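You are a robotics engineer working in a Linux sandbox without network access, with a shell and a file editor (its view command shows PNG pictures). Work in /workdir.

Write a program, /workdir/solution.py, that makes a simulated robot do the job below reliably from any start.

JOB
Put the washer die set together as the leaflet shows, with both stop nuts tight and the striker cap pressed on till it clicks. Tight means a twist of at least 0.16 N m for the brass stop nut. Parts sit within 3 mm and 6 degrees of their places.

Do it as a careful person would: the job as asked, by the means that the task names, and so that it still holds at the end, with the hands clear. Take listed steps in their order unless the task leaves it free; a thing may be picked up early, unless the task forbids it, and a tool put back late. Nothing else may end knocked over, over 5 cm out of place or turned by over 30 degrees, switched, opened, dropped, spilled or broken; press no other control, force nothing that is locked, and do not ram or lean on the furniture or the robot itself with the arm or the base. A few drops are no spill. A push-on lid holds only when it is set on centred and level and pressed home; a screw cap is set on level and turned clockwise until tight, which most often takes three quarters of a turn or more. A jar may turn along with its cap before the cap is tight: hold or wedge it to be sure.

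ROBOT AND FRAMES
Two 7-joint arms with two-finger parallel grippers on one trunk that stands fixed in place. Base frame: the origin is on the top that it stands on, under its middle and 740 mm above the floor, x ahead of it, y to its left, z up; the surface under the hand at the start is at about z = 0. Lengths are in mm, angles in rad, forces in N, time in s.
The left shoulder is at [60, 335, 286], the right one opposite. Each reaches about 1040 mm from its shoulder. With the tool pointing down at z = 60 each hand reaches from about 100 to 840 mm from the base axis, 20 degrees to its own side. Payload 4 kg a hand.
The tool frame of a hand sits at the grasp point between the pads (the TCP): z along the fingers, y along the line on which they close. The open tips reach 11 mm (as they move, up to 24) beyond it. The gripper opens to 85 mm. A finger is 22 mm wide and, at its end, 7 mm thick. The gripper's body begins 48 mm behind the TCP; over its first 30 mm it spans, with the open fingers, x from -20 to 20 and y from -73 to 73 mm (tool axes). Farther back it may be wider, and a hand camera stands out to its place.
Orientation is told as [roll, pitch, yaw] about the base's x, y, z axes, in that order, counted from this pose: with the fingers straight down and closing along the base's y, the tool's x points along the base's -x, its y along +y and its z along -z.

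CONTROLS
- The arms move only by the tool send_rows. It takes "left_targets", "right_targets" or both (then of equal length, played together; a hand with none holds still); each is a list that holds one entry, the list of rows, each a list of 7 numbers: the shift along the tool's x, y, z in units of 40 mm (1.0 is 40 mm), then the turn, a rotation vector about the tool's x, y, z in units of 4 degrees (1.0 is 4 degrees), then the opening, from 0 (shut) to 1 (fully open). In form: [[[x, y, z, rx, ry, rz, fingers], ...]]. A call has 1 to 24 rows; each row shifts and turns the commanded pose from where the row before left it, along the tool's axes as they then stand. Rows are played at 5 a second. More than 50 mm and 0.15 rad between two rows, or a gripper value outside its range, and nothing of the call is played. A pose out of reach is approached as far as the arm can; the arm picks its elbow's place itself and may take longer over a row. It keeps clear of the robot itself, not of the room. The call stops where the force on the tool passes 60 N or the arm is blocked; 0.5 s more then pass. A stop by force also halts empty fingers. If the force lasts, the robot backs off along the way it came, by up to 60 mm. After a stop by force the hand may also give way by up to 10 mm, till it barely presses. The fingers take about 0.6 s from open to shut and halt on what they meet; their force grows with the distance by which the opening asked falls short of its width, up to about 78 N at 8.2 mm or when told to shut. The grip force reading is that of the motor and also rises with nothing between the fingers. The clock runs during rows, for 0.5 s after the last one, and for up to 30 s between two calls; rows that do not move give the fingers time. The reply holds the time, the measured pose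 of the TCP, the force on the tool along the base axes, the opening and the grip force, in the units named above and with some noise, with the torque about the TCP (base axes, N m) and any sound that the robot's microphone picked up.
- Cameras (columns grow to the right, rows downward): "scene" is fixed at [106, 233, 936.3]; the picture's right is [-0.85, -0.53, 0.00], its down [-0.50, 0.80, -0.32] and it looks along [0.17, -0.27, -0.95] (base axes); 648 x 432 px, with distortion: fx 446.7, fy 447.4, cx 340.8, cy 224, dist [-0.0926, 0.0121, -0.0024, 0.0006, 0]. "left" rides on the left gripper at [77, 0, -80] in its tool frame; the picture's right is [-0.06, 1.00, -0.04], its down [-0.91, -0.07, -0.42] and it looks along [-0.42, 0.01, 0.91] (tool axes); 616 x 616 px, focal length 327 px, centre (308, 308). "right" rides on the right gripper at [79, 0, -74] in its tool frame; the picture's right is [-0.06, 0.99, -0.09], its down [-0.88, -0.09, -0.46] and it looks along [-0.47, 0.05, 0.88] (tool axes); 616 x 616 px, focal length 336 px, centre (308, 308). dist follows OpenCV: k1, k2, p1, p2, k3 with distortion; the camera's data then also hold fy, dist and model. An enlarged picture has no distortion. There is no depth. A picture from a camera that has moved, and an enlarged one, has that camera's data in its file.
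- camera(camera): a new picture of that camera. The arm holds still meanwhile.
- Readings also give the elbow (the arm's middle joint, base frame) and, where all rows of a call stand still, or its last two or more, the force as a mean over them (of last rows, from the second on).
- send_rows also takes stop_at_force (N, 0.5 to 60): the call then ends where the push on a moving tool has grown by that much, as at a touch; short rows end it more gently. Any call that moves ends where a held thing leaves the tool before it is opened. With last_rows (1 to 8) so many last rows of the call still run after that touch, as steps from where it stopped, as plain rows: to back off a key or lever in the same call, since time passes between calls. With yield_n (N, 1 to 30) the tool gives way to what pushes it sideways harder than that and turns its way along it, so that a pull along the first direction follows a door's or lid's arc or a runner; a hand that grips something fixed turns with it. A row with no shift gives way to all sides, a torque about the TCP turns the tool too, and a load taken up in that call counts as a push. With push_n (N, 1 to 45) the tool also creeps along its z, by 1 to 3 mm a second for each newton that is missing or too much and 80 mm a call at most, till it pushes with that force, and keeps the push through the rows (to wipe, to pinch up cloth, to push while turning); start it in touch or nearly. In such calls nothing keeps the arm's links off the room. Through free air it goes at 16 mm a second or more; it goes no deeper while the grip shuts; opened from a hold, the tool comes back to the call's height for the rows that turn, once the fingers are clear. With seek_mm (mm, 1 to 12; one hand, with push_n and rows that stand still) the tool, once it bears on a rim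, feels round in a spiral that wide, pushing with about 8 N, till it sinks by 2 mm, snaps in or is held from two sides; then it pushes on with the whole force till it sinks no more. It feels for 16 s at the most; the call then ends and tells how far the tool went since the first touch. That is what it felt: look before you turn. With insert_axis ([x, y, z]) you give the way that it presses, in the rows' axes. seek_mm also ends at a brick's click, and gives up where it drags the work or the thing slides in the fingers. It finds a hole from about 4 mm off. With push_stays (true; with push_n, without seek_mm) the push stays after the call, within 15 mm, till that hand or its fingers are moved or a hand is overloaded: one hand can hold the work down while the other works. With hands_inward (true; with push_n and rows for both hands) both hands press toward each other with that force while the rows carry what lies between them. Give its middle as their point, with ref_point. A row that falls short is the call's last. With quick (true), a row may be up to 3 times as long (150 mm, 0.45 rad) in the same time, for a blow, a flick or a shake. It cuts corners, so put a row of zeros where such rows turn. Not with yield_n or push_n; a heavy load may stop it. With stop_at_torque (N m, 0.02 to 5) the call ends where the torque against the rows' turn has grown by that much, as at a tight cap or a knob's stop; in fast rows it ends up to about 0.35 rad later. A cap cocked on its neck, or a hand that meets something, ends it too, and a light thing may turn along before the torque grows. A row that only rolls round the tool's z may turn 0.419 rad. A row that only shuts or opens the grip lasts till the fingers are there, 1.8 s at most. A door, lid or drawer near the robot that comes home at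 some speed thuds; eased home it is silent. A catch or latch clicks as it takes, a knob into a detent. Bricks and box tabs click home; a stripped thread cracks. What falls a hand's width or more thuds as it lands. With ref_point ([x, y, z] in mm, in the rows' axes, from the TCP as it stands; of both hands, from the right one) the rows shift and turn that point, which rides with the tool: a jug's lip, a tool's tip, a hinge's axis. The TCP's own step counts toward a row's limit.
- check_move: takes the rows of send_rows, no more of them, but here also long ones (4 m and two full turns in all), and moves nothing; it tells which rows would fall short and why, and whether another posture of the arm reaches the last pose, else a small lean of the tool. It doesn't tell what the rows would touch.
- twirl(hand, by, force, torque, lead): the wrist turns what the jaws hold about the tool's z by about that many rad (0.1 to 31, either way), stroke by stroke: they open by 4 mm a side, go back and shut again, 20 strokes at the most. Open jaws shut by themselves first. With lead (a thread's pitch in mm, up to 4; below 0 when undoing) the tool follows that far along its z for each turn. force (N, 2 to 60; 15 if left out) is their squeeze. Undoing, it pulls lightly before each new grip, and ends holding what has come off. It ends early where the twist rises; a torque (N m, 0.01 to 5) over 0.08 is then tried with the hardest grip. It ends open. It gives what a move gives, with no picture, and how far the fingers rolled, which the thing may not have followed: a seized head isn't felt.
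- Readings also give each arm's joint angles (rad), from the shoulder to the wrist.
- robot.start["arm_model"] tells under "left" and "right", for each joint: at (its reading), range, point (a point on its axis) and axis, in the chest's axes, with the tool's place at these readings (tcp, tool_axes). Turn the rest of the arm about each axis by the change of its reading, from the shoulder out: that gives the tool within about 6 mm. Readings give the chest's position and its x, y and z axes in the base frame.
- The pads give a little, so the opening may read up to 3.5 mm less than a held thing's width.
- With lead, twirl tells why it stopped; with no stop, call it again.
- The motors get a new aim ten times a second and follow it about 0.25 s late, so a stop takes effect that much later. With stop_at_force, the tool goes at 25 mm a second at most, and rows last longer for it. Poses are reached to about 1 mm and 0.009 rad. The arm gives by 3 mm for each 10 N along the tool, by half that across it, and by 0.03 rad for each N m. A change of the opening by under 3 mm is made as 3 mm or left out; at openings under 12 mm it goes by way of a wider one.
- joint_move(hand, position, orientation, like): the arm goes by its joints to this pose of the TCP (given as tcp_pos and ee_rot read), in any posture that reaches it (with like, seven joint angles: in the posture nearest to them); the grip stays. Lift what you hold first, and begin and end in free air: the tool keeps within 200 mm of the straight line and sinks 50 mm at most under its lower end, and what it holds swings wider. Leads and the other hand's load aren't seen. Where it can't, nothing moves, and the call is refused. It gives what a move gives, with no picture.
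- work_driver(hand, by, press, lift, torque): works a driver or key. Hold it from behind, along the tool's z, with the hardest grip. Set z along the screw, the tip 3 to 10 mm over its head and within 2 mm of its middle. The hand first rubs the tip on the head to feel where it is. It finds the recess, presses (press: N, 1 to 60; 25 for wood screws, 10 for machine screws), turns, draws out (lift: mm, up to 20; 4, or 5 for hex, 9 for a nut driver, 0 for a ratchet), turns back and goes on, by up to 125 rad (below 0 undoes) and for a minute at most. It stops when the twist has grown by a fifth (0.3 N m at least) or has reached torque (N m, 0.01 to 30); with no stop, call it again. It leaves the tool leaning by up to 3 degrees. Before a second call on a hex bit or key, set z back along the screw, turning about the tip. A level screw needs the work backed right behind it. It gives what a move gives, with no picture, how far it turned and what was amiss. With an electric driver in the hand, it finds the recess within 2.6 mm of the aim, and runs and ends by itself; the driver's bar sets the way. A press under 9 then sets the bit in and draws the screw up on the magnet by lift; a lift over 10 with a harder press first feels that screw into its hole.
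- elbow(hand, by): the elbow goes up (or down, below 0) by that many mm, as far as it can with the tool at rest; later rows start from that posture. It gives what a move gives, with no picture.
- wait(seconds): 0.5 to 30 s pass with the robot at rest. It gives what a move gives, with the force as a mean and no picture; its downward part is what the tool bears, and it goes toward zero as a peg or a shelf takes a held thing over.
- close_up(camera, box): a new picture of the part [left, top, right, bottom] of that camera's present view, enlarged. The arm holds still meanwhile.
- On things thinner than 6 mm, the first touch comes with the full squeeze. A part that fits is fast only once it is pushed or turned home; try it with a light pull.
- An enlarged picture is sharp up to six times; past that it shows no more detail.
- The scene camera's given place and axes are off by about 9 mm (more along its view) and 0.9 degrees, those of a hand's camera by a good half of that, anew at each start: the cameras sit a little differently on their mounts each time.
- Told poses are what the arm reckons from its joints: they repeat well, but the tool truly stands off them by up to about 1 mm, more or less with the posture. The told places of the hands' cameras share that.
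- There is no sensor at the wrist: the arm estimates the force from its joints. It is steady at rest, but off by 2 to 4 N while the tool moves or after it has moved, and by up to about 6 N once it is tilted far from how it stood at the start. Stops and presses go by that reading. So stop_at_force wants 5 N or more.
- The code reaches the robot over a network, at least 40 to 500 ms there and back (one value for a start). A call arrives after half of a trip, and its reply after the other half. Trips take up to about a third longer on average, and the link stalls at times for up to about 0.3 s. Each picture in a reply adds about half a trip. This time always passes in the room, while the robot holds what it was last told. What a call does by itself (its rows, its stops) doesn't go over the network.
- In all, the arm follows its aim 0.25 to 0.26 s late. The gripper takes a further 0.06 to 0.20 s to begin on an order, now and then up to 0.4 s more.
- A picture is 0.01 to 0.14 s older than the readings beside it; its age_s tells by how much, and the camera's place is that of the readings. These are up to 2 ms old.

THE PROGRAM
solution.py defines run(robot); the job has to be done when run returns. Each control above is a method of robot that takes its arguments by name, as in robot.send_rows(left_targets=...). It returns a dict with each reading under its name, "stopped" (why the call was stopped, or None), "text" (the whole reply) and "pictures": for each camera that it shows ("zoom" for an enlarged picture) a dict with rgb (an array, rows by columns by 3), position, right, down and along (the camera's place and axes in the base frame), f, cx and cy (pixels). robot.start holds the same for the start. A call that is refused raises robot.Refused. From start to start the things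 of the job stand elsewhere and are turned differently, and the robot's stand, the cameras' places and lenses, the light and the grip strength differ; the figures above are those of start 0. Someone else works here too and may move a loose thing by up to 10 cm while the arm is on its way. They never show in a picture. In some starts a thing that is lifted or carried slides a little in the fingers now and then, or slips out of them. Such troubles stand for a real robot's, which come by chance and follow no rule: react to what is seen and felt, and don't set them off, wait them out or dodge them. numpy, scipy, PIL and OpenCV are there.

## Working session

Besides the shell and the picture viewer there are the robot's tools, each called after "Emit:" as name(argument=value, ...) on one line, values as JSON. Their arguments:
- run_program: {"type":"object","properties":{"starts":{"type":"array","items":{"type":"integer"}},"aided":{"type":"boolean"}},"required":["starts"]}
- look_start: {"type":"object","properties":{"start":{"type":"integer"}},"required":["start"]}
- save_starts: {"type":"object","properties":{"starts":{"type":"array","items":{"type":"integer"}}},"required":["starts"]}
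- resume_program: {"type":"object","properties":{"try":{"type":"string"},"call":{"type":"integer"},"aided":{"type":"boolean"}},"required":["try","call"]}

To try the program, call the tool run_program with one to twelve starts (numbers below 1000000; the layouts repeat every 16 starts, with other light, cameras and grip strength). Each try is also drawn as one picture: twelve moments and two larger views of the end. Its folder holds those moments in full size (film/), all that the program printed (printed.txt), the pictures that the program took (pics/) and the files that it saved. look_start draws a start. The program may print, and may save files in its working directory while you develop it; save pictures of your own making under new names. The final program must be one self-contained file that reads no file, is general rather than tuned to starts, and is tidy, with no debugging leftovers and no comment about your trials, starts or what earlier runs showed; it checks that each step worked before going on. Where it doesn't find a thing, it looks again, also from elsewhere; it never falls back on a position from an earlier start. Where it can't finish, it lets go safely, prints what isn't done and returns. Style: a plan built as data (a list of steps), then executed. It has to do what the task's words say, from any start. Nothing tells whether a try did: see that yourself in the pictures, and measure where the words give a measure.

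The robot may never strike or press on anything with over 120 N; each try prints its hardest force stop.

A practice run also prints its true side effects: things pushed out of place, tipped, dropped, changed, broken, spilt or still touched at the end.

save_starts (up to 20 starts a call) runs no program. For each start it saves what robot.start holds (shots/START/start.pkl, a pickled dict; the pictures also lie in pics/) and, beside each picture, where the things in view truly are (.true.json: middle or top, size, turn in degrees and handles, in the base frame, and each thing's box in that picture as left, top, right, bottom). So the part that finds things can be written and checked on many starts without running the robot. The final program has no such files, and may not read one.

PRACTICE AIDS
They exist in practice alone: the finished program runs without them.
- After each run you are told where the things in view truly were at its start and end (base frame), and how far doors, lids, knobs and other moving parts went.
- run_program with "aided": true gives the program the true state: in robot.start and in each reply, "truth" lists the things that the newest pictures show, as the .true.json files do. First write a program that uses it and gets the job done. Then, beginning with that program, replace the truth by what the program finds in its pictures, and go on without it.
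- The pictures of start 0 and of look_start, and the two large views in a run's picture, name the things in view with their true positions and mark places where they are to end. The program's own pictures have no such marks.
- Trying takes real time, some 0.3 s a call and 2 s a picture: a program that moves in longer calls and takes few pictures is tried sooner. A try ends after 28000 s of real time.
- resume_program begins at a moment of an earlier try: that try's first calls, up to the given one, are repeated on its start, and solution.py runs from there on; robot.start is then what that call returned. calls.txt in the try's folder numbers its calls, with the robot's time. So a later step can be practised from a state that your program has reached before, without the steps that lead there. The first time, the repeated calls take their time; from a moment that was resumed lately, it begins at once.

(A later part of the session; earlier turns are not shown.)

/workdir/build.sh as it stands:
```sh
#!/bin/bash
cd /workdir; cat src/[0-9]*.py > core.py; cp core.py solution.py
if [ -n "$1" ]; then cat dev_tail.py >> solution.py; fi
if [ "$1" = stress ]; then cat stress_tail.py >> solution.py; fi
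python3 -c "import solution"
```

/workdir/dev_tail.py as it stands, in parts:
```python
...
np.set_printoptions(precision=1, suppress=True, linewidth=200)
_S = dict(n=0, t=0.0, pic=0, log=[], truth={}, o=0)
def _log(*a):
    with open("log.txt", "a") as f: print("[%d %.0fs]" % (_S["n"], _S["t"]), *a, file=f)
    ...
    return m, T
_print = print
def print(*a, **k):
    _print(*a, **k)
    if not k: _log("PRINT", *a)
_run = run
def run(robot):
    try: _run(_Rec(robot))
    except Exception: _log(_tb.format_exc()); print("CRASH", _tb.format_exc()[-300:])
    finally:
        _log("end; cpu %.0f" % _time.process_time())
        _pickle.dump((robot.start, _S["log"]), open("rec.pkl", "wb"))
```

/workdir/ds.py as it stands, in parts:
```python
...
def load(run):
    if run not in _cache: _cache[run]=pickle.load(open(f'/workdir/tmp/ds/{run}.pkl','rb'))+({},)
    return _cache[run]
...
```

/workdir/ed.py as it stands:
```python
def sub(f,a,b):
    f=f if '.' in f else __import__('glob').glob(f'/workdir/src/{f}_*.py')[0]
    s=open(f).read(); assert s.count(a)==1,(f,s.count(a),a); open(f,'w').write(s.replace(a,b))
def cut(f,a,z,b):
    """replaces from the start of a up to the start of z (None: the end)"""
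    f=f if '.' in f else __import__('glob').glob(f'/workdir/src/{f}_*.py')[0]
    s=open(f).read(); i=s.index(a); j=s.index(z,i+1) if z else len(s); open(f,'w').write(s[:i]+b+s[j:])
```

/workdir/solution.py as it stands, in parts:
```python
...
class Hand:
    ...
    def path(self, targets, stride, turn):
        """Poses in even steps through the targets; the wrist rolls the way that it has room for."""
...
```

Emit:
run_program(starts=[32,33,34,35,36,37,38,39])

```text
start 32: the program crashed; ended at 30 s after 15 calls; force stops 0; side effects: none; picture: runs/017_start32/film.png
truly, at the start (base frame, mm): die shoe middle [355.0, -19.0, 70.0], turned -82.0 degrees; die ring middle [325.0, 127.0, 23.0], turned 66.0 degrees; yellow stripper bridge middle [382.0, 217.0, 24.0], turned -18.0 degrees; blue die spring middle [204.0, 196.0, 42.0], turned 112.0 degrees; blue die spring middle [346.0, -191.0, 42.0], turned 12.0 degrees; punch plate middle [268.0, -12.0, 20.0], turned 99.0 degrees; blanking punch middle [215.0, 122.0, 48.0], turned 8.0 degrees; red striker cap middle [498.0, -78.0, 17.0], turned -87.0 degrees; brass stop nut middle [395.0, -254.0, 21.0], turned 47.0 degrees; brass stop nut middle [211.0, -223.0, 9.0], turned -69.0 degrees; washer die set leaflet middle [609.0, 11.0, 132.0], turned -85.0 degrees; washer die set kit board middle [346.0, -13.0, 18.0], turned -85.0 degrees
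truly, at the end (base frame, mm): die shoe middle [355.0, -19.0, 70.0], turned -82.0 degrees; die ring middle [325.0, 127.0, 23.0], turned 66.0 degrees; yellow stripper bridge middle [382.0, 217.0, 24.0], turned -18.0 degrees; blue die spring middle [204.0, 196.0, 42.0], turned 112.0 degrees; blue die spring middle [346.0, -191.0, 42.0], turned 12.0 degrees; punch plate middle [268.0, -12.0, 20.0], turned 99.0 degrees; blanking punch middle [215.0, 122.0, 48.0], turned 8.0 degrees; red striker cap middle [498.0, -78.0, 17.0], turned -87.0 degrees; brass stop nut middle [395.0, -254.0, 21.0], turned 47.0 degrees; brass stop nut middle [211.0, -223.0, 9.0], turned -69.0 degrees; washer die set kit board middle [346.0, -13.0, 18.0], turned -85.0 degrees; washer die set leaflet middle [609.0, 11.0, 132.0], turned -85.0 degrees
^^^^^^^^^^
  File "solution.py", line 1726, in _log
    with open("log.txt", "a") as f: print("[%d %.0fs]" % (_S["n"], _S["t"]), *a, file=f)
                                    ~~~~~^^^^^^^^^^^^^^^^^^^^^^^^^^^^^^^^^^^^^^^^^^^^^^^
  File "solution.py", line 1823, in print
    _log("PRINT", *a)
    ~~~~^^^^^^^^^^^^^
  File "solution.py", line 1726, in _log
    with open("log.txt", "a") as f: print("[%d %.0fs]" % (_S["n"], _S["t"]), *a, file=f)
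                                    ~~~~~^^^^^^^^^^^^^^^^^^^^^^^^^^^^^^^^^^^^^^^^^^^^^^^
  File "solution.py", line 1823, in print
    _log("PRINT", *a)
    ~~~~^^^^^^^^^^^^^
  File "solution.py", line 1726, in _log
    with open("log.txt", "a") as f: print("[%d %.0fs]" % (_S["n"], _S["t"]), *a, file=f)
                                    ~~~~~^^^^^^^^^^^^^^^^^^^^^^^^^^^^^^^^^^^^^^^^^^^^^^^
  File "solution.py", line 1823, in print
    _log("PRINT", *a)
    ~~~~^^^^^^^^^^^^^
  File "solution.py", line 1726, in _log
    with open("log.txt", "a") as f: print("[%d %.0fs]" % (_S["n"], _S["t"]), *a, file=f)
                                    ~~~~~^^^^^^^^^^^^^^^^^^^^^^^^^^^^^^^^^^^^^^^^^^^^^^^
  File "solution.py", line 1823, in print
    _log("PRINT", *a)
    ~~~~^^^^^^^^^^^^^
  File "solution.py", line 1726, in _log
    with open("log.txt", "a") as f: print("[%d %.0fs]" % (_S["n"], _S["t"]), *a, file=f)
                                    ~~~~~^^^^^^^^^^^^^^^^^^^^^^^^^^^^^^^^^^^^^^^^^^^^^^^
  File "solution.py", line 1823, in print
    _log("PRINT", *a)
    ~~~~^^^^^^^^^^^^^
  File "solution.py", line 1726, in _log
    with open("log.txt", "a") as f: print("[%d %.0fs]" % (_S["n"], _S["t"]), *a, file=f)
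                                    ~~~~~^^^^^^^^^^^^^^^^^^^^^^^^^^^^^^^^^^^^^^^^^^^^^^^
  File "solution.py", line 1823, in print
    _log("PRINT", *a)
    ~~~~^^^^^^^^^^^^^
  File "solution.py", line 1726, in _log
    with open("log.txt", "a") as f: print("[%d %.0fs]" % (_S["n"], _S["t"]), *a, file=f)
                                    ~~~~~^^^^^^^^^^^^^^^^^^^^^^^^^^^^^^^^^^^^^^^^^^^^^^^
  File "solution.py", line 1823, in print
    _log("PRINT", *a)
    ~~~~^^^^^^^^^^^^^
  File "solution.py", line 1726, in _log
    with open("log.txt", "a") as f: print("[%d %.0fs]" % (_S["n"], _S["t"]), *a, file=f)
                                    ~~~~~^^^^^^^^^^^^^^^^^^^^^^^^^^^^^^^^^^^^^^^^^^^^^^^
  File "solution.py", line 1823, in print
    _log("PRINT", *a)
    ~~~~^^^^^^^^^^^^^
RecursionError: maximum recursion depth exceeded

start 33: the program crashed; ended at 32 s after 16 calls; force stops 0; side effects: none; picture: runs/017_start33/film.png
truly, at the start (base frame, mm): die shoe middle [372.0, 47.0, 67.0], turned -92.0 degrees; die ring middle [421.0, 182.0, 20.0], turned -173.0 degrees; yellow stripper bridge middle [344.0, 262.0, 21.0], turned -2.0 degrees; blue die spring middle [280.0, 132.0, 39.0], turned -107.0 degrees; blue die spring middle [450.0, 4.0, 39.0], turned 86.0 degrees; punch plate middle [230.0, 5.0, 17.0], turned 101.0 degrees; blanking punch middle [265.0, 229.0, 45.0], turned -177.0 degrees; red striker cap middle [452.0, 57.0, 20.0], turned 162.0 degrees; brass stop nut middle [345.0, -205.0, 18.0], turned 149.0 degrees; brass stop nut middle [209.0, -199.0, 8.0], turned 30.0 degrees; washer die set leaflet middle [592.0, 93.0, 129.0], turned -86.0 degrees; washer die set kit board middle [329.0, 50.0, 15.0], turned -85.0 degrees
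truly, at the end (base frame, mm): die shoe middle [372.0, 47.0, 67.0], turned -92.0 degrees; die ring middle [421.0, 182.0, 20.0], turned -173.0 degrees; yellow stripper bridge middle [344.0, 262.0, 21.0], turned -2.0 degrees; blue die spring middle [280.0, 132.0, 39.0], turned -107.0 degrees; blue die spring middle [450.0, 4.0, 39.0], turned 86.0 degrees; punch plate middle [230.0, 5.0, 17.0], turned 101.0 degrees; blanking punch middle [265.0, 229.0, 45.0], turned -177.0 degrees; red striker cap middle [452.0, 57.0, 20.0], turned 162.0 degrees; brass stop nut middle [345.0, -205.0, 18.0], turned 149.0 degrees; brass stop nut middle [209.0, -199.0, 8.0], turned 30.0 degrees; washer die set kit board middle [329.0, 50.0, 15.0], turned -85.0 degrees; washer die set leaflet middle [592.0, 93.0, 129.0], turned -86.0 degrees
^^^^^^^^^^
  File "solution.py", line 1726, in _log
    with open("log.txt", "a") as f: print("[%d %.0fs]" % (_S["n"], _S["t"]), *a, file=f)
                                    ~~~~~^^^^^^^^^^^^^^^^^^^^^^^^^^^^^^^^^^^^^^^^^^^^^^^
  File "solution.py", line 1823, in print
    _log("PRINT", *a)
    ~~~~^^^^^^^^^^^^^
  File "solution.py", line 1726, in _log
    with open("log.txt", "a") as f: print("[%d %.0fs]" % (_S["n"], _S["t"]), *a, file=f)
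                                    ~~~~~^^^^^^^^^^^^^^^^^^^^^^^^^^^^^^^^^^^^^^^^^^^^^^^
  File "solution.py", line 1823, in print
    _log("PRINT", *a)
    ~~~~^^^^^^^^^^^^^
  File "solution.py", line 1726, in _log
    with open("log.txt", "a") as f: print("[%d %.0fs]" % (_S["n"], _S["t"]), *a, file=f)
                                    ~~~~~^^^^^^^^^^^^^^^^^^^^^^^^^^^^^^^^^^^^^^^^^^^^^^^
  File "solution.py", line 1823, in print
    _log("PRINT", *a)
    ~~~~^^^^^^^^^^^^^
  File "solution.py", line 1726, in _log
    with open("log.txt", "a") as f: print("[%d %.0fs]" % (_S["n"], _S["t"]), *a, file=f)
                                    ~~~~~^^^^^^^^^^^^^^^^^^^^^^^^^^^^^^^^^^^^^^^^^^^^^^^
  File "solution.py", line 1823, in print
    _log("PRINT", *a)
    ~~~~^^^^^^^^^^^^^
  File "solution.py", line 1726, in _log
    with open("log.txt", "a") as f: print("[%d %.0fs]" % (_S["n"], _S["t"]), *a, file=f)
                                    ~~~~~^^^^^^^^^^^^^^^^^^^^^^^^^^^^^^^^^^^^^^^^^^^^^^^
  File "solution.py", line 1823, in print
    _log("PRINT", *a)
    ~~~~^^^^^^^^^^^^^
  File "solution.py", line 1726, in _log
    with open("log.txt", "a") as f: print("[%d %.0fs]" % (_S["n"], _S["t"]), *a, file=f)
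                                    ~~~~~^^^^^^^^^^^^^^^^^^^^^^^^^^^^^^^^^^^^^^^^^^^^^^^
  File "solution.py", line 1823, in print
    _log("PRINT", *a)
    ~~~~^^^^^^^^^^^^^
  File "solution.py", line 1726, in _log
    with open("log.txt", "a") as f: print("[%d %.0fs]" % (_S["n"], _S["t"]), *a, file=f)
                                    ~~~~~^^^^^^^^^^^^^^^^^^^^^^^^^^^^^^^^^^^^^^^^^^^^^^^
  File "solution.py", line 1823, in print
    _log("PRINT", *a)
    ~~~~^^^^^^^^^^^^^
  File "solution.py", line 1726, in _log
    with open("log.txt", "a") as f: print("[%d %.0fs]" % (_S["n"], _S["t"]), *a, file=f)
                                    ~~~~~^^^^^^^^^^^^^^^^^^^^^^^^^^^^^^^^^^^^^^^^^^^^^^^
  File "solution.py", line 1823, in print
    _log("PRINT", *a)
    ~~~~^^^^^^^^^^^^^
RecursionError: maximum recursion depth exceeded

start 34: the program crashed; ended at 32 s after 15 calls; force stops 0; side effects: none; picture: runs/017_start34/film.png
truly, at the start (base frame, mm): die shoe middle [358.0, 24.0, 68.0], turned -83.0 degrees; die ring middle [414.0, 186.0, 21.0], turned 39.0 degrees; yellow stripper bridge middle [297.0, 203.0, 22.0], turned 97.0 degrees; blue die spring middle [213.0, -123.0, 40.0], turned 147.0 degrees; blue die spring middle [306.0, 284.0, 40.0], turned -85.0 degrees; punch plate middle [234.0, 37.0, 18.0], turned -107.0 degrees; blanking punch middle [470.0, -152.0, 46.0], turned -68.0 degrees; red striker cap middle [391.0, -208.0, 21.0], turned -85.0 degrees; brass stop nut middle [330.0, -237.0, 19.0], turned -160.0 degrees; brass stop nut middle [177.0, -222.0, 7.0], turned 159.0 degrees; washer die set leaflet middle [590.0, 43.0, 131.0], turned -84.0 degrees; washer die set kit board middle [323.0, 20.0, 16.0], turned -83.0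 degrees
truly, at the end (base frame, mm): die shoe middle [358.0, 24.0, 68.0], turned -83.0 degrees; die ring middle [414.0, 186.0, 21.0], turned 39.0 degrees; yellow stripper bridge middle [297.0, 203.0, 22.0], turned 97.0 degrees; blue die spring middle [213.0, -123.0, 40.0], turned 147.0 degrees; blue die spring middle [306.0, 284.0, 40.0], turned -85.0 degrees; punch plate middle [234.0, 37.0, 18.0], turned -107.0 degrees; blanking punch middle [470.0, -152.0, 46.0], turned -68.0 degrees; red striker cap middle [391.0, -208.0, 21.0], turned -85.0 degrees; brass stop nut middle [330.0, -237.0, 19.0], turned -160.0 degrees; brass stop nut middle [177.0, -222.0, 7.0], turned 159.0 degrees; washer die set kit board middle [323.0, 20.0, 16.0], turned -83.0 degrees; washer die set leaflet middle [590.0, 43.0, 131.0], turned -84.0 degrees
^^^^^^^^^^
  File "solution.py", line 1726, in _log
    with open("log.txt", "a") as f: print("[%d %.0fs]" % (_S["n"], _S["t"]), *a, file=f)
                                    ~~~~~^^^^^^^^^^^^^^^^^^^^^^^^^^^^^^^^^^^^^^^^^^^^^^^
  File "solution.py", line 1823, in print
    _log("PRINT", *a)
    ~~~~^^^^^^^^^^^^^
  File "solution.py", line 1726, in _log
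    with open("log.txt", "a") as f: print("[%d %.0fs]" % (_S["n"], _S["t"]), *a, file=f)
                                    ~~~~~^^^^^^^^^^^^^^^^^^^^^^^^^^^^^^^^^^^^^^^^^^^^^^^
  File "solution.py", line 1823, in print
    _log("PRINT", *a)
    ~~~~^^^^^^^^^^^^^
  File "solution.py", line 1726, in _log
    with open("log.txt", "a") as f: print("[%d %.0fs]" % (_S["n"], _S["t"]), *a, file=f)
                                    ~~~~~^^^^^^^^^^^^^^^^^^^^^^^^^^^^^^^^^^^^^^^^^^^^^^^
  File "solution.py", line 1823, in print
    _log("PRINT", *a)
    ~~~~^^^^^^^^^^^^^
  File "solution.py", line 1726, in _log
    with open("log.txt", "a") as f: print("[%d %.0fs]" % (_S["n"], _S["t"]), *a, file=f)
                                    ~~~~~^^^^^^^^^^^^^^^^^^^^^^^^^^^^^^^^^^^^^^^^^^^^^^^
  File "solution.py", line 1823, in print
    _log("PRINT", *a)
    ~~~~^^^^^^^^^^^^^
  File "solution.py", line 1726, in _log
    with open("log.txt", "a") as f: print("[%d %.0fs]" % (_S["n"], _S["t"]), *a, file=f)
                                    ~~~~~^^^^^^^^^^^^^^^^^^^^^^^^^^^^^^^^^^^^^^^^^^^^^^^
  File "solution.py", line 1823, in print
    _log("PRINT", *a)
    ~~~~^^^^^^^^^^^^^
  File "solution.py", line 1726, in _log
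    with open("log.txt", "a") as f: print("[%d %.0fs]" % (_S["n"], _S["t"]), *a, file=f)
                                    ~~~~~^^^^^^^^^^^^^^^^^^^^^^^^^^^^^^^^^^^^^^^^^^^^^^^
  File "solution.py", line 1823, in print
    _log("PRINT", *a)
    ~~~~^^^^^^^^^^^^^
  File "solution.py", line 1726, in _log
    with open("log.txt", "a") as f: print("[%d %.0fs]" % (_S["n"], _S["t"]), *a, file=f)
                                    ~~~~~^^^^^^^^^^^^^^^^^^^^^^^^^^^^^^^^^^^^^^^^^^^^^^^
  File "solution.py", line 1823, in print
    _log("PRINT", *a)
    ~~~~^^^^^^^^^^^^^
  File "solution.py", line 1726, in _log
    with open("log.txt", "a") as f: print("[%d %.0fs]" % (_S["n"], _S["t"]), *a, file=f)
                                    ~~~~~^^^^^^^^^^^^^^^^^^^^^^^^^^^^^^^^^^^^^^^^^^^^^^^
  File "solution.py", line 1823, in print
    _log("PRINT", *a)
    ~~~~^^^^^^^^^^^^^
RecursionError: maximum recursion depth exceeded

start 35: the program crashed; ended at 39 s after 15 calls; force stops 0; side effects: none; picture: runs/017_start35/film.png
truly, at the start (base frame, mm): die shoe middle [435.0, 71.0, 69.0], turned 86.0 degrees; die ring middle [439.0, 257.0, 22.0], turned 170.0 degrees; yellow stripper bridge middle [360.0, 284.0, 23.0], turned 73.0 degrees; blue die spring middle [221.0, 365.0, 29.0], turned 113.0 degrees; blue die spring middle [373.0, 351.0, 41.0], turned -150.0 degrees; punch plate middle [245.0, 187.0, 19.0], turned -66.0 degrees; blanking punch middle [428.0, -123.0, 47.0], turned -115.0 degrees; red striker cap middle [493.0, -102.0, 22.0], turned -110.0 degrees; brass stop nut middle [236.0, -91.0, 10.0], turned -179.0 degrees; brass stop nut middle [292.0, -220.0, 8.0], turned -15.0 degrees; washer die set leaflet middle [612.0, 208.0, 132.0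], turned -83.0 degrees; washer die set kit board middle [360.0, 93.0, 17.0], turned -84.0 degrees
truly, at the end (base frame, mm): die shoe middle [435.0, 71.0, 69.0], turned 86.0 degrees; die ring middle [439.0, 257.0, 22.0], turned 170.0 degrees; yellow stripper bridge middle [360.0, 284.0, 23.0], turned 73.0 degrees; blue die spring middle [221.0, 365.0, 29.0], turned 113.0 degrees; blue die spring middle [373.0, 351.0, 41.0], turned -150.0 degrees; punch plate middle [245.0, 187.0, 19.0], turned -66.0 degrees; blanking punch middle [428.0, -123.0, 47.0], turned -115.0 degrees; red striker cap middle [493.0, -102.0, 22.0], turned -110.0 degrees; brass stop nut middle [236.0, -91.0, 10.0], turned -179.0 degrees; brass stop nut middle [292.0, -220.0, 8.0], turned -15.0 degrees; washer die set kit board middle [360.0, 93.0, 17.0], turned -84.0 degrees; washer die set leaflet middle [612.0, 208.0, 132.0], turned -83.0 degrees
^^^^^^^^^^
  File "solution.py", line 1726, in _log
    with open("log.txt", "a") as f: print("[%d %.0fs]" % (_S["n"], _S["t"]), *a, file=f)
                                    ~~~~~^^^^^^^^^^^^^^^^^^^^^^^^^^^^^^^^^^^^^^^^^^^^^^^
  File "solution.py", line 1823, in print
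    _log("PRINT", *a)
    ~~~~^^^^^^^^^^^^^
  File "solution.py", line 1726, in _log
    with open("log.txt", "a") as f: print("[%d %.0fs]" % (_S["n"], _S["t"]), *a, file=f)
                                    ~~~~~^^^^^^^^^^^^^^^^^^^^^^^^^^^^^^^^^^^^^^^^^^^^^^^
  File "solution.py", line 1823, in print
    _log("PRINT", *a)
    ~~~~^^^^^^^^^^^^^
  File "solution.py", line 1726, in _log
    with open("log.txt", "a") as f: print("[%d %.0fs]" % (_S["n"], _S["t"]), *a, file=f)
                                    ~~~~~^^^^^^^^^^^^^^^^^^^^^^^^^^^^^^^^^^^^^^^^^^^^^^^
  File "solution.py", line 1823, in print
    _log("PRINT", *a)
    ~~~~^^^^^^^^^^^^^
  File "solution.py", line 1726, in _log
    with open("log.txt", "a") as f: print("[%d %.0fs]" % (_S["n"], _S["t"]), *a, file=f)
                                    ~~~~~^^^^^^^^^^^^^^^^^^^^^^^^^^^^^^^^^^^^^^^^^^^^^^^
  File "solution.py", line 1823, in print
    _log("PRINT", *a)
    ~~~~^^^^^^^^^^^^^
  File "solution.py", line 1726, in _log
    with open("log.txt", "a") as f: print("[%d %.0fs]" % (_S["n"], _S["t"]), *a, file=f)
                                    ~~~~~^^^^^^^^^^^^^^^^^^^^^^^^^^^^^^^^^^^^^^^^^^^^^^^
  File "solution.py", line 1823, in print
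    _log("PRINT", *a)
    ~~~~^^^^^^^^^^^^^
  File "solution.py", line 1726, in _log
    with open("log.txt", "a") as f: print("[%d %.0fs]" % (_S["n"], _S["t"]), *a, file=f)
                                    ~~~~~^^^^^^^^^^^^^^^^^^^^^^^^^^^^^^^^^^^^^^^^^^^^^^^
  File "solution.py", line 1823, in print
    _log("PRINT", *a)
    ~~~~^^^^^^^^^^^^^
  File "solution.py", line 1726, in _log
    with open("log.txt", "a") as f: print("[%d %.0fs]" % (_S["n"], _S["t"]), *a, file=f)
                                    ~~~~~^^^^^^^^^^^^^^^^^^^^^^^^^^^^^^^^^^^^^^^^^^^^^^^
  File "solution.py", line 1823, in print
    _log("PRINT", *a)
    ~~~~^^^^^^^^^^^^^
  File "solution.py", line 1726, in _log
    with open("log.txt", "a") as f: print("[%d %.0fs]" % (_S["n"], _S["t"]), *a, file=f)
                                    ~~~~~^^^^^^^^^^^^^^^^^^^^^^^^^^^^^^^^^^^^^^^^^^^^^^^
  File "solution.py", line 1823, in print
    _log("PRINT", *a)
    ~~~~^^^^^^^^^^^^^
RecursionError: maximum recursion depth exceeded

start 36: the program crashed; ended at 32 s after 17 calls; force stops 0; side effects: none; picture: runs/017_start36/film.png
truly, at the start (base frame, mm): die shoe middle [404.0, 30.0, 68.0], turned -133.0 degrees; die ring middle [461.0, -162.0, 21.0], turned -153.0 degrees; yellow stripper bridge middle [322.0, 197.0, 22.0], turned -121.0 degrees; blue die spring middle [143.0, 241.0, 12.0], turned -81.0 degrees; blue die spring middle [185.0, 349.0, 12.0], turned -171.0 degrees; punch plate middle [266.0, 36.0, 18.0], turned 97.0 degrees; blanking punch middle [429.0, 159.0, 46.0], turned 48.0 degrees; red striker cap middle [397.0, 248.0, 21.0], turned -102.0 degrees; brass stop nut middle [337.0, -168.0, 19.0], turned 45.0 degrees; brass stop nut middle [266.0, -186.0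, 19.0], turned 174.0 degrees; washer die set leaflet middle [608.0, 77.0, 130.0], turned -83.0 degrees; washer die set kit board middle [346.0, 46.0, 16.0], turned -83.0 degrees
truly, at the end (base frame, mm): die shoe middle [404.0, 30.0, 68.0], turned -133.0 degrees; die ring middle [461.0, -162.0, 21.0], turned -153.0 degrees; yellow stripper bridge middle [322.0, 197.0, 22.0], turned -121.0 degrees; blue die spring middle [143.0, 241.0, 12.0], turned -81.0 degrees; blue die spring middle [185.0, 349.0, 12.0], turned -171.0 degrees; punch plate middle [266.0, 36.0, 18.0], turned 97.0 degrees; blanking punch middle [429.0, 159.0, 46.0], turned 48.0 degrees; red striker cap middle [397.0, 248.0, 21.0], turned -102.0 degrees; brass stop nut middle [337.0, -168.0, 19.0], turned 45.0 degrees; brass stop nut middle [266.0, -186.0, 19.0], turned 174.0 degrees; washer die set kit board middle [346.0, 46.0, 16.0], turned -83.0 degrees; washer die set leaflet middle [608.0, 77.0, 130.0], turned -83.0 degrees
^^^^^^^^^^
  File "solution.py", line 1726, in _log
    with open("log.txt", "a") as f: print("[%d %.0fs]" % (_S["n"], _S["t"]), *a, file=f)
                                    ~~~~~^^^^^^^^^^^^^^^^^^^^^^^^^^^^^^^^^^^^^^^^^^^^^^^
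  File "solution.py", line 1823, in print
    _log("PRINT", *a)
    ~~~~^^^^^^^^^^^^^
  File "solution.py", line 1726, in _log
    with open("log.txt", "a") as f: print("[%d %.0fs]" % (_S["n"], _S["t"]), *a, file=f)
                                    ~~~~~^^^^^^^^^^^^^^^^^^^^^^^^^^^^^^^^^^^^^^^^^^^^^^^
  File "solution.py", line 1823, in print
    _log("PRINT", *a)
    ~~~~^^^^^^^^^^^^^
  File "solution.py", line 1726, in _log
    with open("log.txt", "a") as f: print("[%d %.0fs]" % (_S["n"], _S["t"]), *a, file=f)
                                    ~~~~~^^^^^^^^^^^^^^^^^^^^^^^^^^^^^^^^^^^^^^^^^^^^^^^
  File "solution.py", line 1823, in print
    _log("PRINT", *a)
    ~~~~^^^^^^^^^^^^^
  File "solution.py", line 1726, in _log
    with open("log.txt", "a") as f: print("[%d %.0fs]" % (_S["n"], _S["t"]), *a, file=f)
                                    ~~~~~^^^^^^^^^^^^^^^^^^^^^^^^^^^^^^^^^^^^^^^^^^^^^^^
  File "solution.py", line 1823, in print
    _log("PRINT", *a)
    ~~~~^^^^^^^^^^^^^
  File "solution.py", line 1726, in _log
    with open("log.txt", "a") as f: print("[%d %.0fs]" % (_S["n"], _S["t"]), *a, file=f)
                                    ~~~~~^^^^^^^^^^^^^^^^^^^^^^^^^^^^^^^^^^^^^^^^^^^^^^^
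  File "solution.py", line 1823, in print
    _log("PRINT", *a)
    ~~~~^^^^^^^^^^^^^
  File "solution.py", line 1726, in _log
    with open("log.txt", "a") as f: print("[%d %.0fs]" % (_S["n"], _S["t"]), *a, file=f)
                                    ~~~~~^^^^^^^^^^^^^^^^^^^^^^^^^^^^^^^^^^^^^^^^^^^^^^^
  File "solution.py", line 1823, in print
    _log("PRINT", *a)
    ~~~~^^^^^^^^^^^^^
  File "solution.py", line 1726, in _log
    with open("log.txt", "a") as f: print("[%d %.0fs]" % (_S["n"], _S["t"]), *a, file=f)
                                    ~~~~~^^^^^^^^^^^^^^^^^^^^^^^^^^^^^^^^^^^^^^^^^^^^^^^
  File "solution.py", line 1823, in print
    _log("PRINT", *a)
    ~~~~^^^^^^^^^^^^^
  File "solution.py", line 1726, in _log
    with open("log.txt", "a") as f: print("[%d %.0fs]" % (_S["n"], _S["t"]), *a, file=f)
                                    ~~~~~^^^^^^^^^^^^^^^^^^^^^^^^^^^^^^^^^^^^^^^^^^^^^^^
  File "solution.py", line 1823, in print
    _log("PRINT", *a)
    ~~~~^^^^^^^^^^^^^
RecursionError: maximum recursion depth exceeded

start 37: the program crashed; ended at 31 s after 16 calls; force stops 0; side effects: none; picture: runs/017_start37/film.png
truly, at the start (base frame, mm): die shoe middle [357.0, 14.0, 66.0], turned -113.0 degrees; die ring middle [424.0, 175.0, 19.0], turned 167.0 degrees; yellow stripper bridge middle [313.0, 200.0, 20.0], turned -36.0 degrees; blue die spring middle [258.0, 253.0, 38.0], turned 27.0 degrees; blue die spring middle [223.0, 164.0, 38.0], turned -72.0 degrees; punch plate middle [259.0, -137.0, 16.0], turned -72.0 degrees; blanking punch middle [466.0, -67.0, 44.0], turned -29.0 degrees; red striker cap middle [375.0, -183.0, 19.0], turned -46.0 degrees; brass stop nut middle [447.0, -231.0, 17.0], turned 48.0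 degrees; brass stop nut middle [297.0, -274.0, 8.0], turned -100.0 degrees; washer die set leaflet middle [593.0, 92.0, 129.0], turned -85.0 degrees; washer die set kit board middle [349.0, 14.0, 14.0], turned -85.0 degrees
truly, at the end (base frame, mm): die shoe middle [357.0, 14.0, 66.0], turned -113.0 degrees; die ring middle [424.0, 175.0, 19.0], turned 167.0 degrees; yellow stripper bridge middle [313.0, 200.0, 20.0], turned -36.0 degrees; blue die spring middle [258.0, 253.0, 38.0], turned 27.0 degrees; blue die spring middle [223.0, 164.0, 38.0], turned -72.0 degrees; punch plate middle [259.0, -137.0, 16.0], turned -72.0 degrees; blanking punch middle [466.0, -67.0, 44.0], turned -29.0 degrees; red striker cap middle [375.0, -183.0, 19.0], turned -46.0 degrees; brass stop nut middle [447.0, -231.0, 17.0], turned 48.0 degrees; brass stop nut middle [297.0, -274.0, 8.0], turned -100.0 degrees; washer die set kit board middle [349.0, 14.0, 14.0], turned -85.0 degrees; washer die set leaflet middle [593.0, 92.0, 129.0], turned -85.0 degrees
^^^^^^^^^^
  File "solution.py", line 1726, in _log
    with open("log.txt", "a") as f: print("[%d %.0fs]" % (_S["n"], _S["t"]), *a, file=f)
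                                    ~~~~~^^^^^^^^^^^^^^^^^^^^^^^^^^^^^^^^^^^^^^^^^^^^^^^
  File "solution.py", line 1823, in print
    _log("PRINT", *a)
    ~~~~^^^^^^^^^^^^^
  File "solution.py", line 1726, in _log
    with open("log.txt", "a") as f: print("[%d %.0fs]" % (_S["n"], _S["t"]), *a, file=f)
                                    ~~~~~^^^^^^^^^^^^^^^^^^^^^^^^^^^^^^^^^^^^^^^^^^^^^^^
  File "solution.py", line 1823, in print
    _log("PRINT", *a)
    ~~~~^^^^^^^^^^^^^
  File "solution.py", line 1726, in _log
    with open("log.txt", "a") as f: print("[%d %.0fs]" % (_S["n"], _S["t"]), *a, file=f)
                                    ~~~~~^^^^^^^^^^^^^^^^^^^^^^^^^^^^^^^^^^^^^^^^^^^^^^^
  File "solution.py", line 1823, in print
    _log("PRINT", *a)
    ~~~~^^^^^^^^^^^^^
  File "solution.py", line 1726, in _log
    with open("log.txt", "a") as f: print("[%d %.0fs]" % (_S["n"], _S["t"]), *a, file=f)
                                    ~~~~~^^^^^^^^^^^^^^^^^^^^^^^^^^^^^^^^^^^^^^^^^^^^^^^
  File "solution.py", line 1823, in print
    _log("PRINT", *a)
    ~~~~^^^^^^^^^^^^^
  File "solution.py", line 1726, in _log
    with open("log.txt", "a") as f: print("[%d %.0fs]" % (_S["n"], _S["t"]), *a, file=f)
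                                    ~~~~~^^^^^^^^^^^^^^^^^^^^^^^^^^^^^^^^^^^^^^^^^^^^^^^
  File "solution.py", line 1823, in print
    _log("PRINT", *a)
    ~~~~^^^^^^^^^^^^^
  File "solution.py", line 1726, in _log
    with open("log.txt", "a") as f: print("[%d %.0fs]" % (_S["n"], _S["t"]), *a, file=f)
                                    ~~~~~^^^^^^^^^^^^^^^^^^^^^^^^^^^^^^^^^^^^^^^^^^^^^^^
  File "solution.py", line 1823, in print
    _log("PRINT", *a)
    ~~~~^^^^^^^^^^^^^
  File "solution.py", line 1726, in _log
    with open("log.txt", "a") as f: print("[%d %.0fs]" % (_S["n"], _S["t"]), *a, file=f)
                                    ~~~~~^^^^^^^^^^^^^^^^^^^^^^^^^^^^^^^^^^^^^^^^^^^^^^^
  File "solution.py", line 1823, in print
    _log("PRINT", *a)
    ~~~~^^^^^^^^^^^^^
  File "solution.py", line 1726, in _log
    with open("log.txt", "a") as f: print("[%d %.0fs]" % (_S["n"], _S["t"]), *a, file=f)
                                    ~~~~~^^^^^^^^^^^^^^^^^^^^^^^^^^^^^^^^^^^^^^^^^^^^^^^
  File "solution.py", line 1823, in print
    _log("PRINT", *a)
    ~~~~^^^^^^^^^^^^^
RecursionError: maximum recursion depth exceeded

start 38: the program crashed; ended at 32 s after 15 calls; force stops 0; side effects: none; picture: runs/017_start38/film.png
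truly, at the start (base frame, mm): die shoe middle [361.0, 64.0, 65.0], turned -90.0 degrees; die ring middle [477.0, -98.0, 18.0], turned -46.0 degrees; yellow stripper bridge middle [368.0, 268.0, 19.0], turned -92.0 degrees; blue die spring middle [292.0, 172.0, 37.0], turned -98.0 degrees; blue die spring middle [157.0, 143.0, 10.0], turned 105.0 degrees; punch plate middle [222.0, 302.0, 13.0], turned -171.0 degrees; blanking punch middle [368.0, -105.0, 43.0], turned -144.0 degrees; red striker cap middle [418.0, 188.0, 18.0], turned -156.0 degrees; brass stop nut middle [260.0, -133.0, 16.0], turned 169.0 degrees; brass stop nut middle [219.0, -222.0, 6.0], turned -4.0 degrees; washer die set leaflet middle [599.0, 65.0, 128.0], turned -84.0 degrees; washer die set kit board middle [335.0, 38.0, 13.0], turned -84.0 degrees
truly, at the end (base frame, mm): die shoe middle [361.0, 64.0, 65.0], turned -90.0 degrees; die ring middle [477.0, -98.0, 18.0], turned -46.0 degrees; yellow stripper bridge middle [368.0, 268.0, 19.0], turned -92.0 degrees; blue die spring middle [292.0, 172.0, 37.0], turned -98.0 degrees; blue die spring middle [157.0, 143.0, 10.0], turned 105.0 degrees; punch plate middle [222.0, 302.0, 13.0], turned -171.0 degrees; blanking punch middle [368.0, -105.0, 43.0], turned -144.0 degrees; red striker cap middle [418.0, 188.0, 18.0], turned -156.0 degrees; brass stop nut middle [260.0, -133.0, 16.0], turned 169.0 degrees; brass stop nut middle [219.0, -222.0, 6.0], turned -4.0 degrees; washer die set kit board middle [335.0, 38.0, 13.0], turned -84.0 degrees; washer die set leaflet middle [599.0, 65.0, 128.0], turned -84.0 degrees
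^^^^^^^^^^
  File "solution.py", line 1726, in _log
    with open("log.txt", "a") as f: print("[%d %.0fs]" % (_S["n"], _S["t"]), *a, file=f)
                                    ~~~~~^^^^^^^^^^^^^^^^^^^^^^^^^^^^^^^^^^^^^^^^^^^^^^^
  File "solution.py", line 1823, in print
    _log("PRINT", *a)
    ~~~~^^^^^^^^^^^^^
  File "solution.py", line 1726, in _log
    with open("log.txt", "a") as f: print("[%d %.0fs]" % (_S["n"], _S["t"]), *a, file=f)
                                    ~~~~~^^^^^^^^^^^^^^^^^^^^^^^^^^^^^^^^^^^^^^^^^^^^^^^
  File "solution.py", line 1823, in print
    _log("PRINT", *a)
    ~~~~^^^^^^^^^^^^^
  File "solution.py", line 1726, in _log
    with open("log.txt", "a") as f: print("[%d %.0fs]" % (_S["n"], _S["t"]), *a, file=f)
                                    ~~~~~^^^^^^^^^^^^^^^^^^^^^^^^^^^^^^^^^^^^^^^^^^^^^^^
  File "solution.py", line 1823, in print
    _log("PRINT", *a)
    ~~~~^^^^^^^^^^^^^
  File "solution.py", line 1726, in _log
    with open("log.txt", "a") as f: print("[%d %.0fs]" % (_S["n"], _S["t"]), *a, file=f)
                                    ~~~~~^^^^^^^^^^^^^^^^^^^^^^^^^^^^^^^^^^^^^^^^^^^^^^^
  File "solution.py", line 1823, in print
    _log("PRINT", *a)
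    ~~~~^^^^^^^^^^^^^
  File "solution.py", line 1726, in _log
    with open("log.txt", "a") as f: print("[%d %.0fs]" % (_S["n"], _S["t"]), *a, file=f)
                                    ~~~~~^^^^^^^^^^^^^^^^^^^^^^^^^^^^^^^^^^^^^^^^^^^^^^^
  File "solution.py", line 1823, in print
    _log("PRINT", *a)
    ~~~~^^^^^^^^^^^^^
  File "solution.py", line 1726, in _log
    with open("log.txt", "a") as f: print("[%d %.0fs]" % (_S["n"], _S["t"]), *a, file=f)
                                    ~~~~~^^^^^^^^^^^^^^^^^^^^^^^^^^^^^^^^^^^^^^^^^^^^^^^
  File "solution.py", line 1823, in print
    _log("PRINT", *a)
    ~~~~^^^^^^^^^^^^^
  File "solution.py", line 1726, in _log
    with open("log.txt", "a") as f: print("[%d %.0fs]" % (_S["n"], _S["t"]), *a, file=f)
                                    ~~~~~^^^^^^^^^^^^^^^^^^^^^^^^^^^^^^^^^^^^^^^^^^^^^^^
  File "solution.py", line 1823, in print
    _log("PRINT", *a)
    ~~~~^^^^^^^^^^^^^
  File "solution.py", line 1726, in _log
    with open("log.txt", "a") as f: print("[%d %.0fs]" % (_S["n"], _S["t"]), *a, file=f)
                                    ~~~~~^^^^^^^^^^^^^^^^^^^^^^^^^^^^^^^^^^^^^^^^^^^^^^^
  File "solution.py", line 1823, in print
    _log("PRINT", *a)
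    ~~~~^^^^^^^^^^^^^
RecursionError: maximum recursion depth exceeded

start 39: the program crashed; ended at 33 s after 16 calls; force stops 0; side effects: none; picture: runs/017_start39/film.png
truly, at the start (base frame, mm): die shoe middle [378.0, 58.0, 67.0], turned -94.0 degrees; die ring middle [425.0, 212.0, 20.0], turned 121.0 degrees; yellow stripper bridge middle [316.0, 213.0, 21.0], turned 72.0 degrees; blue die spring middle [313.0, 302.0, 39.0], turned -150.0 degrees; blue die spring middle [374.0, -83.0, 39.0], turned -106.0 degrees; punch plate middle [240.0, 28.0, 17.0], turned -140.0 degrees; blanking punch middle [233.0, 183.0, 45.0], turned 167.0 degrees; red striker cap middle [410.0, -157.0, 20.0], turned -6.0 degrees; brass stop nut middle [231.0, 106.0, 18.0], turned -102.0 degrees; brass stop nut middle [227.0, -167.0, 9.0], turned -15.0 degrees; washer die set leaflet middle [596.0, 86.0, 129.0], turned -85.0 degrees; washer die set kit board middle [353.0, 51.0, 15.0], turned -85.0 degrees
truly, at the end (base frame, mm): die shoe middle [378.0, 58.0, 67.0], turned -94.0 degrees; die ring middle [425.0, 212.0, 20.0], turned 121.0 degrees; yellow stripper bridge middle [316.0, 213.0, 21.0], turned 72.0 degrees; blue die spring middle [313.0, 302.0, 39.0], turned -150.0 degrees; blue die spring middle [374.0, -83.0, 39.0], turned -106.0 degrees; punch plate middle [240.0, 28.0, 17.0], turned -140.0 degrees; blanking punch middle [233.0, 183.0, 45.0], turned 167.0 degrees; red striker cap middle [410.0, -157.0, 20.0], turned -6.0 degrees; brass stop nut middle [231.0, 106.0, 18.0], turned -102.0 degrees; brass stop nut middle [227.0, -167.0, 9.0], turned -15.0 degrees; washer die set kit board middle [353.0, 51.0, 15.0], turned -85.0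 degrees; washer die set leaflet middle [596.0, 86.0, 129.0], turned -85.0 degrees
^^^^^^^^^^
  File "solution.py", line 1726, in _log
    with open("log.txt", "a") as f: print("[%d %.0fs]" % (_S["n"], _S["t"]), *a, file=f)
                                    ~~~~~^^^^^^^^^^^^^^^^^^^^^^^^^^^^^^^^^^^^^^^^^^^^^^^
  File "solution.py", line 1823, in print
    _log("PRINT", *a)
    ~~~~^^^^^^^^^^^^^
  File "solution.py", line 1726, in _log
    with open("log.txt", "a") as f: print("[%d %.0fs]" % (_S["n"], _S["t"]), *a, file=f)
                                    ~~~~~^^^^^^^^^^^^^^^^^^^^^^^^^^^^^^^^^^^^^^^^^^^^^^^
  File "solution.py", line 1823, in print
    _log("PRINT", *a)
    ~~~~^^^^^^^^^^^^^
  File "solution.py", line 1726, in _log
    with open("log.txt", "a") as f: print("[%d %.0fs]" % (_S["n"], _S["t"]), *a, file=f)
                                    ~~~~~^^^^^^^^^^^^^^^^^^^^^^^^^^^^^^^^^^^^^^^^^^^^^^^
  File "solution.py", line 1823, in print
    _log("PRINT", *a)
    ~~~~^^^^^^^^^^^^^
  File "solution.py", line 1726, in _log
    with open("log.txt", "a") as f: print("[%d %.0fs]" % (_S["n"], _S["t"]), *a, file=f)
                                    ~~~~~^^^^^^^^^^^^^^^^^^^^^^^^^^^^^^^^^^^^^^^^^^^^^^^
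  File "solution.py", line 1823, in print
    _log("PRINT", *a)
    ~~~~^^^^^^^^^^^^^
  File "solution.py", line 1726, in _log
    with open("log.txt", "a") as f: print("[%d %.0fs]" % (_S["n"], _S["t"]), *a, file=f)
                                    ~~~~~^^^^^^^^^^^^^^^^^^^^^^^^^^^^^^^^^^^^^^^^^^^^^^^
  File "solution.py", line 1823, in print
    _log("PRINT", *a)
    ~~~~^^^^^^^^^^^^^
  File "solution.py", line 1726, in _log
    with open("log.txt", "a") as f: print("[%d %.0fs]" % (_S["n"], _S["t"]), *a, file=f)
                                    ~~~~~^^^^^^^^^^^^^^^^^^^^^^^^^^^^^^^^^^^^^^^^^^^^^^^
  File "solution.py", line 1823, in print
    _log("PRINT", *a)
    ~~~~^^^^^^^^^^^^^
  File "solution.py", line 1726, in _log
    with open("log.txt", "a") as f: print("[%d %.0fs]" % (_S["n"], _S["t"]), *a, file=f)
                                    ~~~~~^^^^^^^^^^^^^^^^^^^^^^^^^^^^^^^^^^^^^^^^^^^^^^^
  File "solution.py", line 1823, in print
    _log("PRINT", *a)
    ~~~~^^^^^^^^^^^^^
  File "solution.py", line 1726, in _log
    with open("log.txt", "a") as f: print("[%d %.0fs]" % (_S["n"], _S["t"]), *a, file=f)
                                    ~~~~~^^^^^^^^^^^^^^^^^^^^^^^^^^^^^^^^^^^^^^^^^^^^^^^
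  File "solution.py", line 1823, in print
    _log("PRINT", *a)
    ~~~~^^^^^^^^^^^^^
RecursionError: maximum recursion depth exceeded
```

```bash
cd /workdir && python3 - <<'EOF'
from ed import *
sub('dev_tail.py','''as f: print("[%d %.0fs]"''','''as f: _print("[%d %.0fs]"''')
sub('dev_tail.py','''_print = print
def print(*a, **k):
    _print(*a, **k)
    if not k: _log("PRINT", *a)''','''def print(*a, **k):
    _print(*a, **k); _log("PRINT", *a)''')
sub('dev_tail.py','_S = dict(n=0','_print = print\n_S = dict(n=0')
EOF
cat > smoke.py <<'EOF'
"""plays solution.py against a recorded run, to catch plain errors before a real run"""
import sys,os,pickle,cv2,shutil
sys.path.insert(0,'/workdir'); import solution
st,L=pickle.load(open(f'/workdir/runs/{(sys.argv+["014_start19"])[1]}/rec.pkl','rb')); S=dict(i=0)
shutil.rmtree('/workdir/tmp/smoke',ignore_errors=True); os.makedirs('/workdir/tmp/smoke'); os.chdir('/workdir/tmp/smoke')
class End(BaseException): pass
class R:
    start=st
    class Refused(Exception): pass
    def __getattr__(s,name):
        def call(**k):
            if S['i']>=len(L) or L[S['i']][0]!=name: raise End
            r=L[S['i']][2]; S['i']+=1
            if isinstance(r,str): raise R.Refused(r)
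            return dict(r,pictures={c:dict(p,rgb=cv2.imdecode(p['rgb'],1)) for c,p in r['pictures'].items()})
        return call
try: solution.run(R())
except End: pass
print('replayed',S['i'],'of',len(L))
EOF
./build.sh dev && python3 smoke.py 2>&1 | tail -5; ./build.sh stress && python3 smoke.py 2>&1 | tail -5; tail -3 tmp/smoke/log.txt | cut -c1-200
```

```text
replayed 88 of 277
replayed 51 of 277
[45 153s]   fit#7 take RING q0.74 [439.  257.4  22.3] t0.2 y88.8 moved [ 0.4 -0.4  0.1]
[47 158s]    send_rows left {'stop_at_force': 10} pos [439.2 257.8  44.7] F [0.8, 3.1, 0.9] gap 57.2 | None | 
[51 165s] end; cpu 41
```

```bash
cd /workdir && ./build.sh dev && python3 smoke.py 2>&1 | tail -5; tail -5 tmp/smoke/log.txt | cut -c1-220; sed -n 87,90p runs/014_start19/calls.txt;  python3 smoke.py 014_start29 2>&1 | tail -5; tail -3 tmp/smoke/log.txt | cut -c1-220; ./build.sh stress
```

```text
replayed 88 of 277
[77 215s] lower stripper bridge short 0.0 drift [ 0.1 -0.  -0. ] t0.2 y0.1 cpu 0.0
[81 220s]   fit#15 check_seat BRIDGE q0.89 [435.4  72.1  46.7] t0.2 y-93.9 moved [0.1 0.4 0.2]
[86 230s] inspect die spring merit 0.68 [372.7 351.7  41.3] t0.0 y86.9 from [372.3 351.7  42.1] cpu 2.0
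[86 230s] plan_move die spring left cost 1.6 open 47 grasp z40.6 pitch 0; tool [372.7 351.7  81.9] t180.0 y-18.1 -> [439.4 131.5 105.1] t180.0 y-137.4 cpu 0.4
[88 240s] end; cpu 48
87 237.7 s joint_move
88 239.5 s send_rows
89 239.7 s close_up
90 241.0 s send_rows
lay the die ring in the shoe: the left arm did not get round
replayed 35 of 273
[35 129s] SETBACK in survey the left arm did not get round
[35 129s] PRINT lay the die ring in the shoe: the left arm did not get round
[35 129s] end; cpu 33
```

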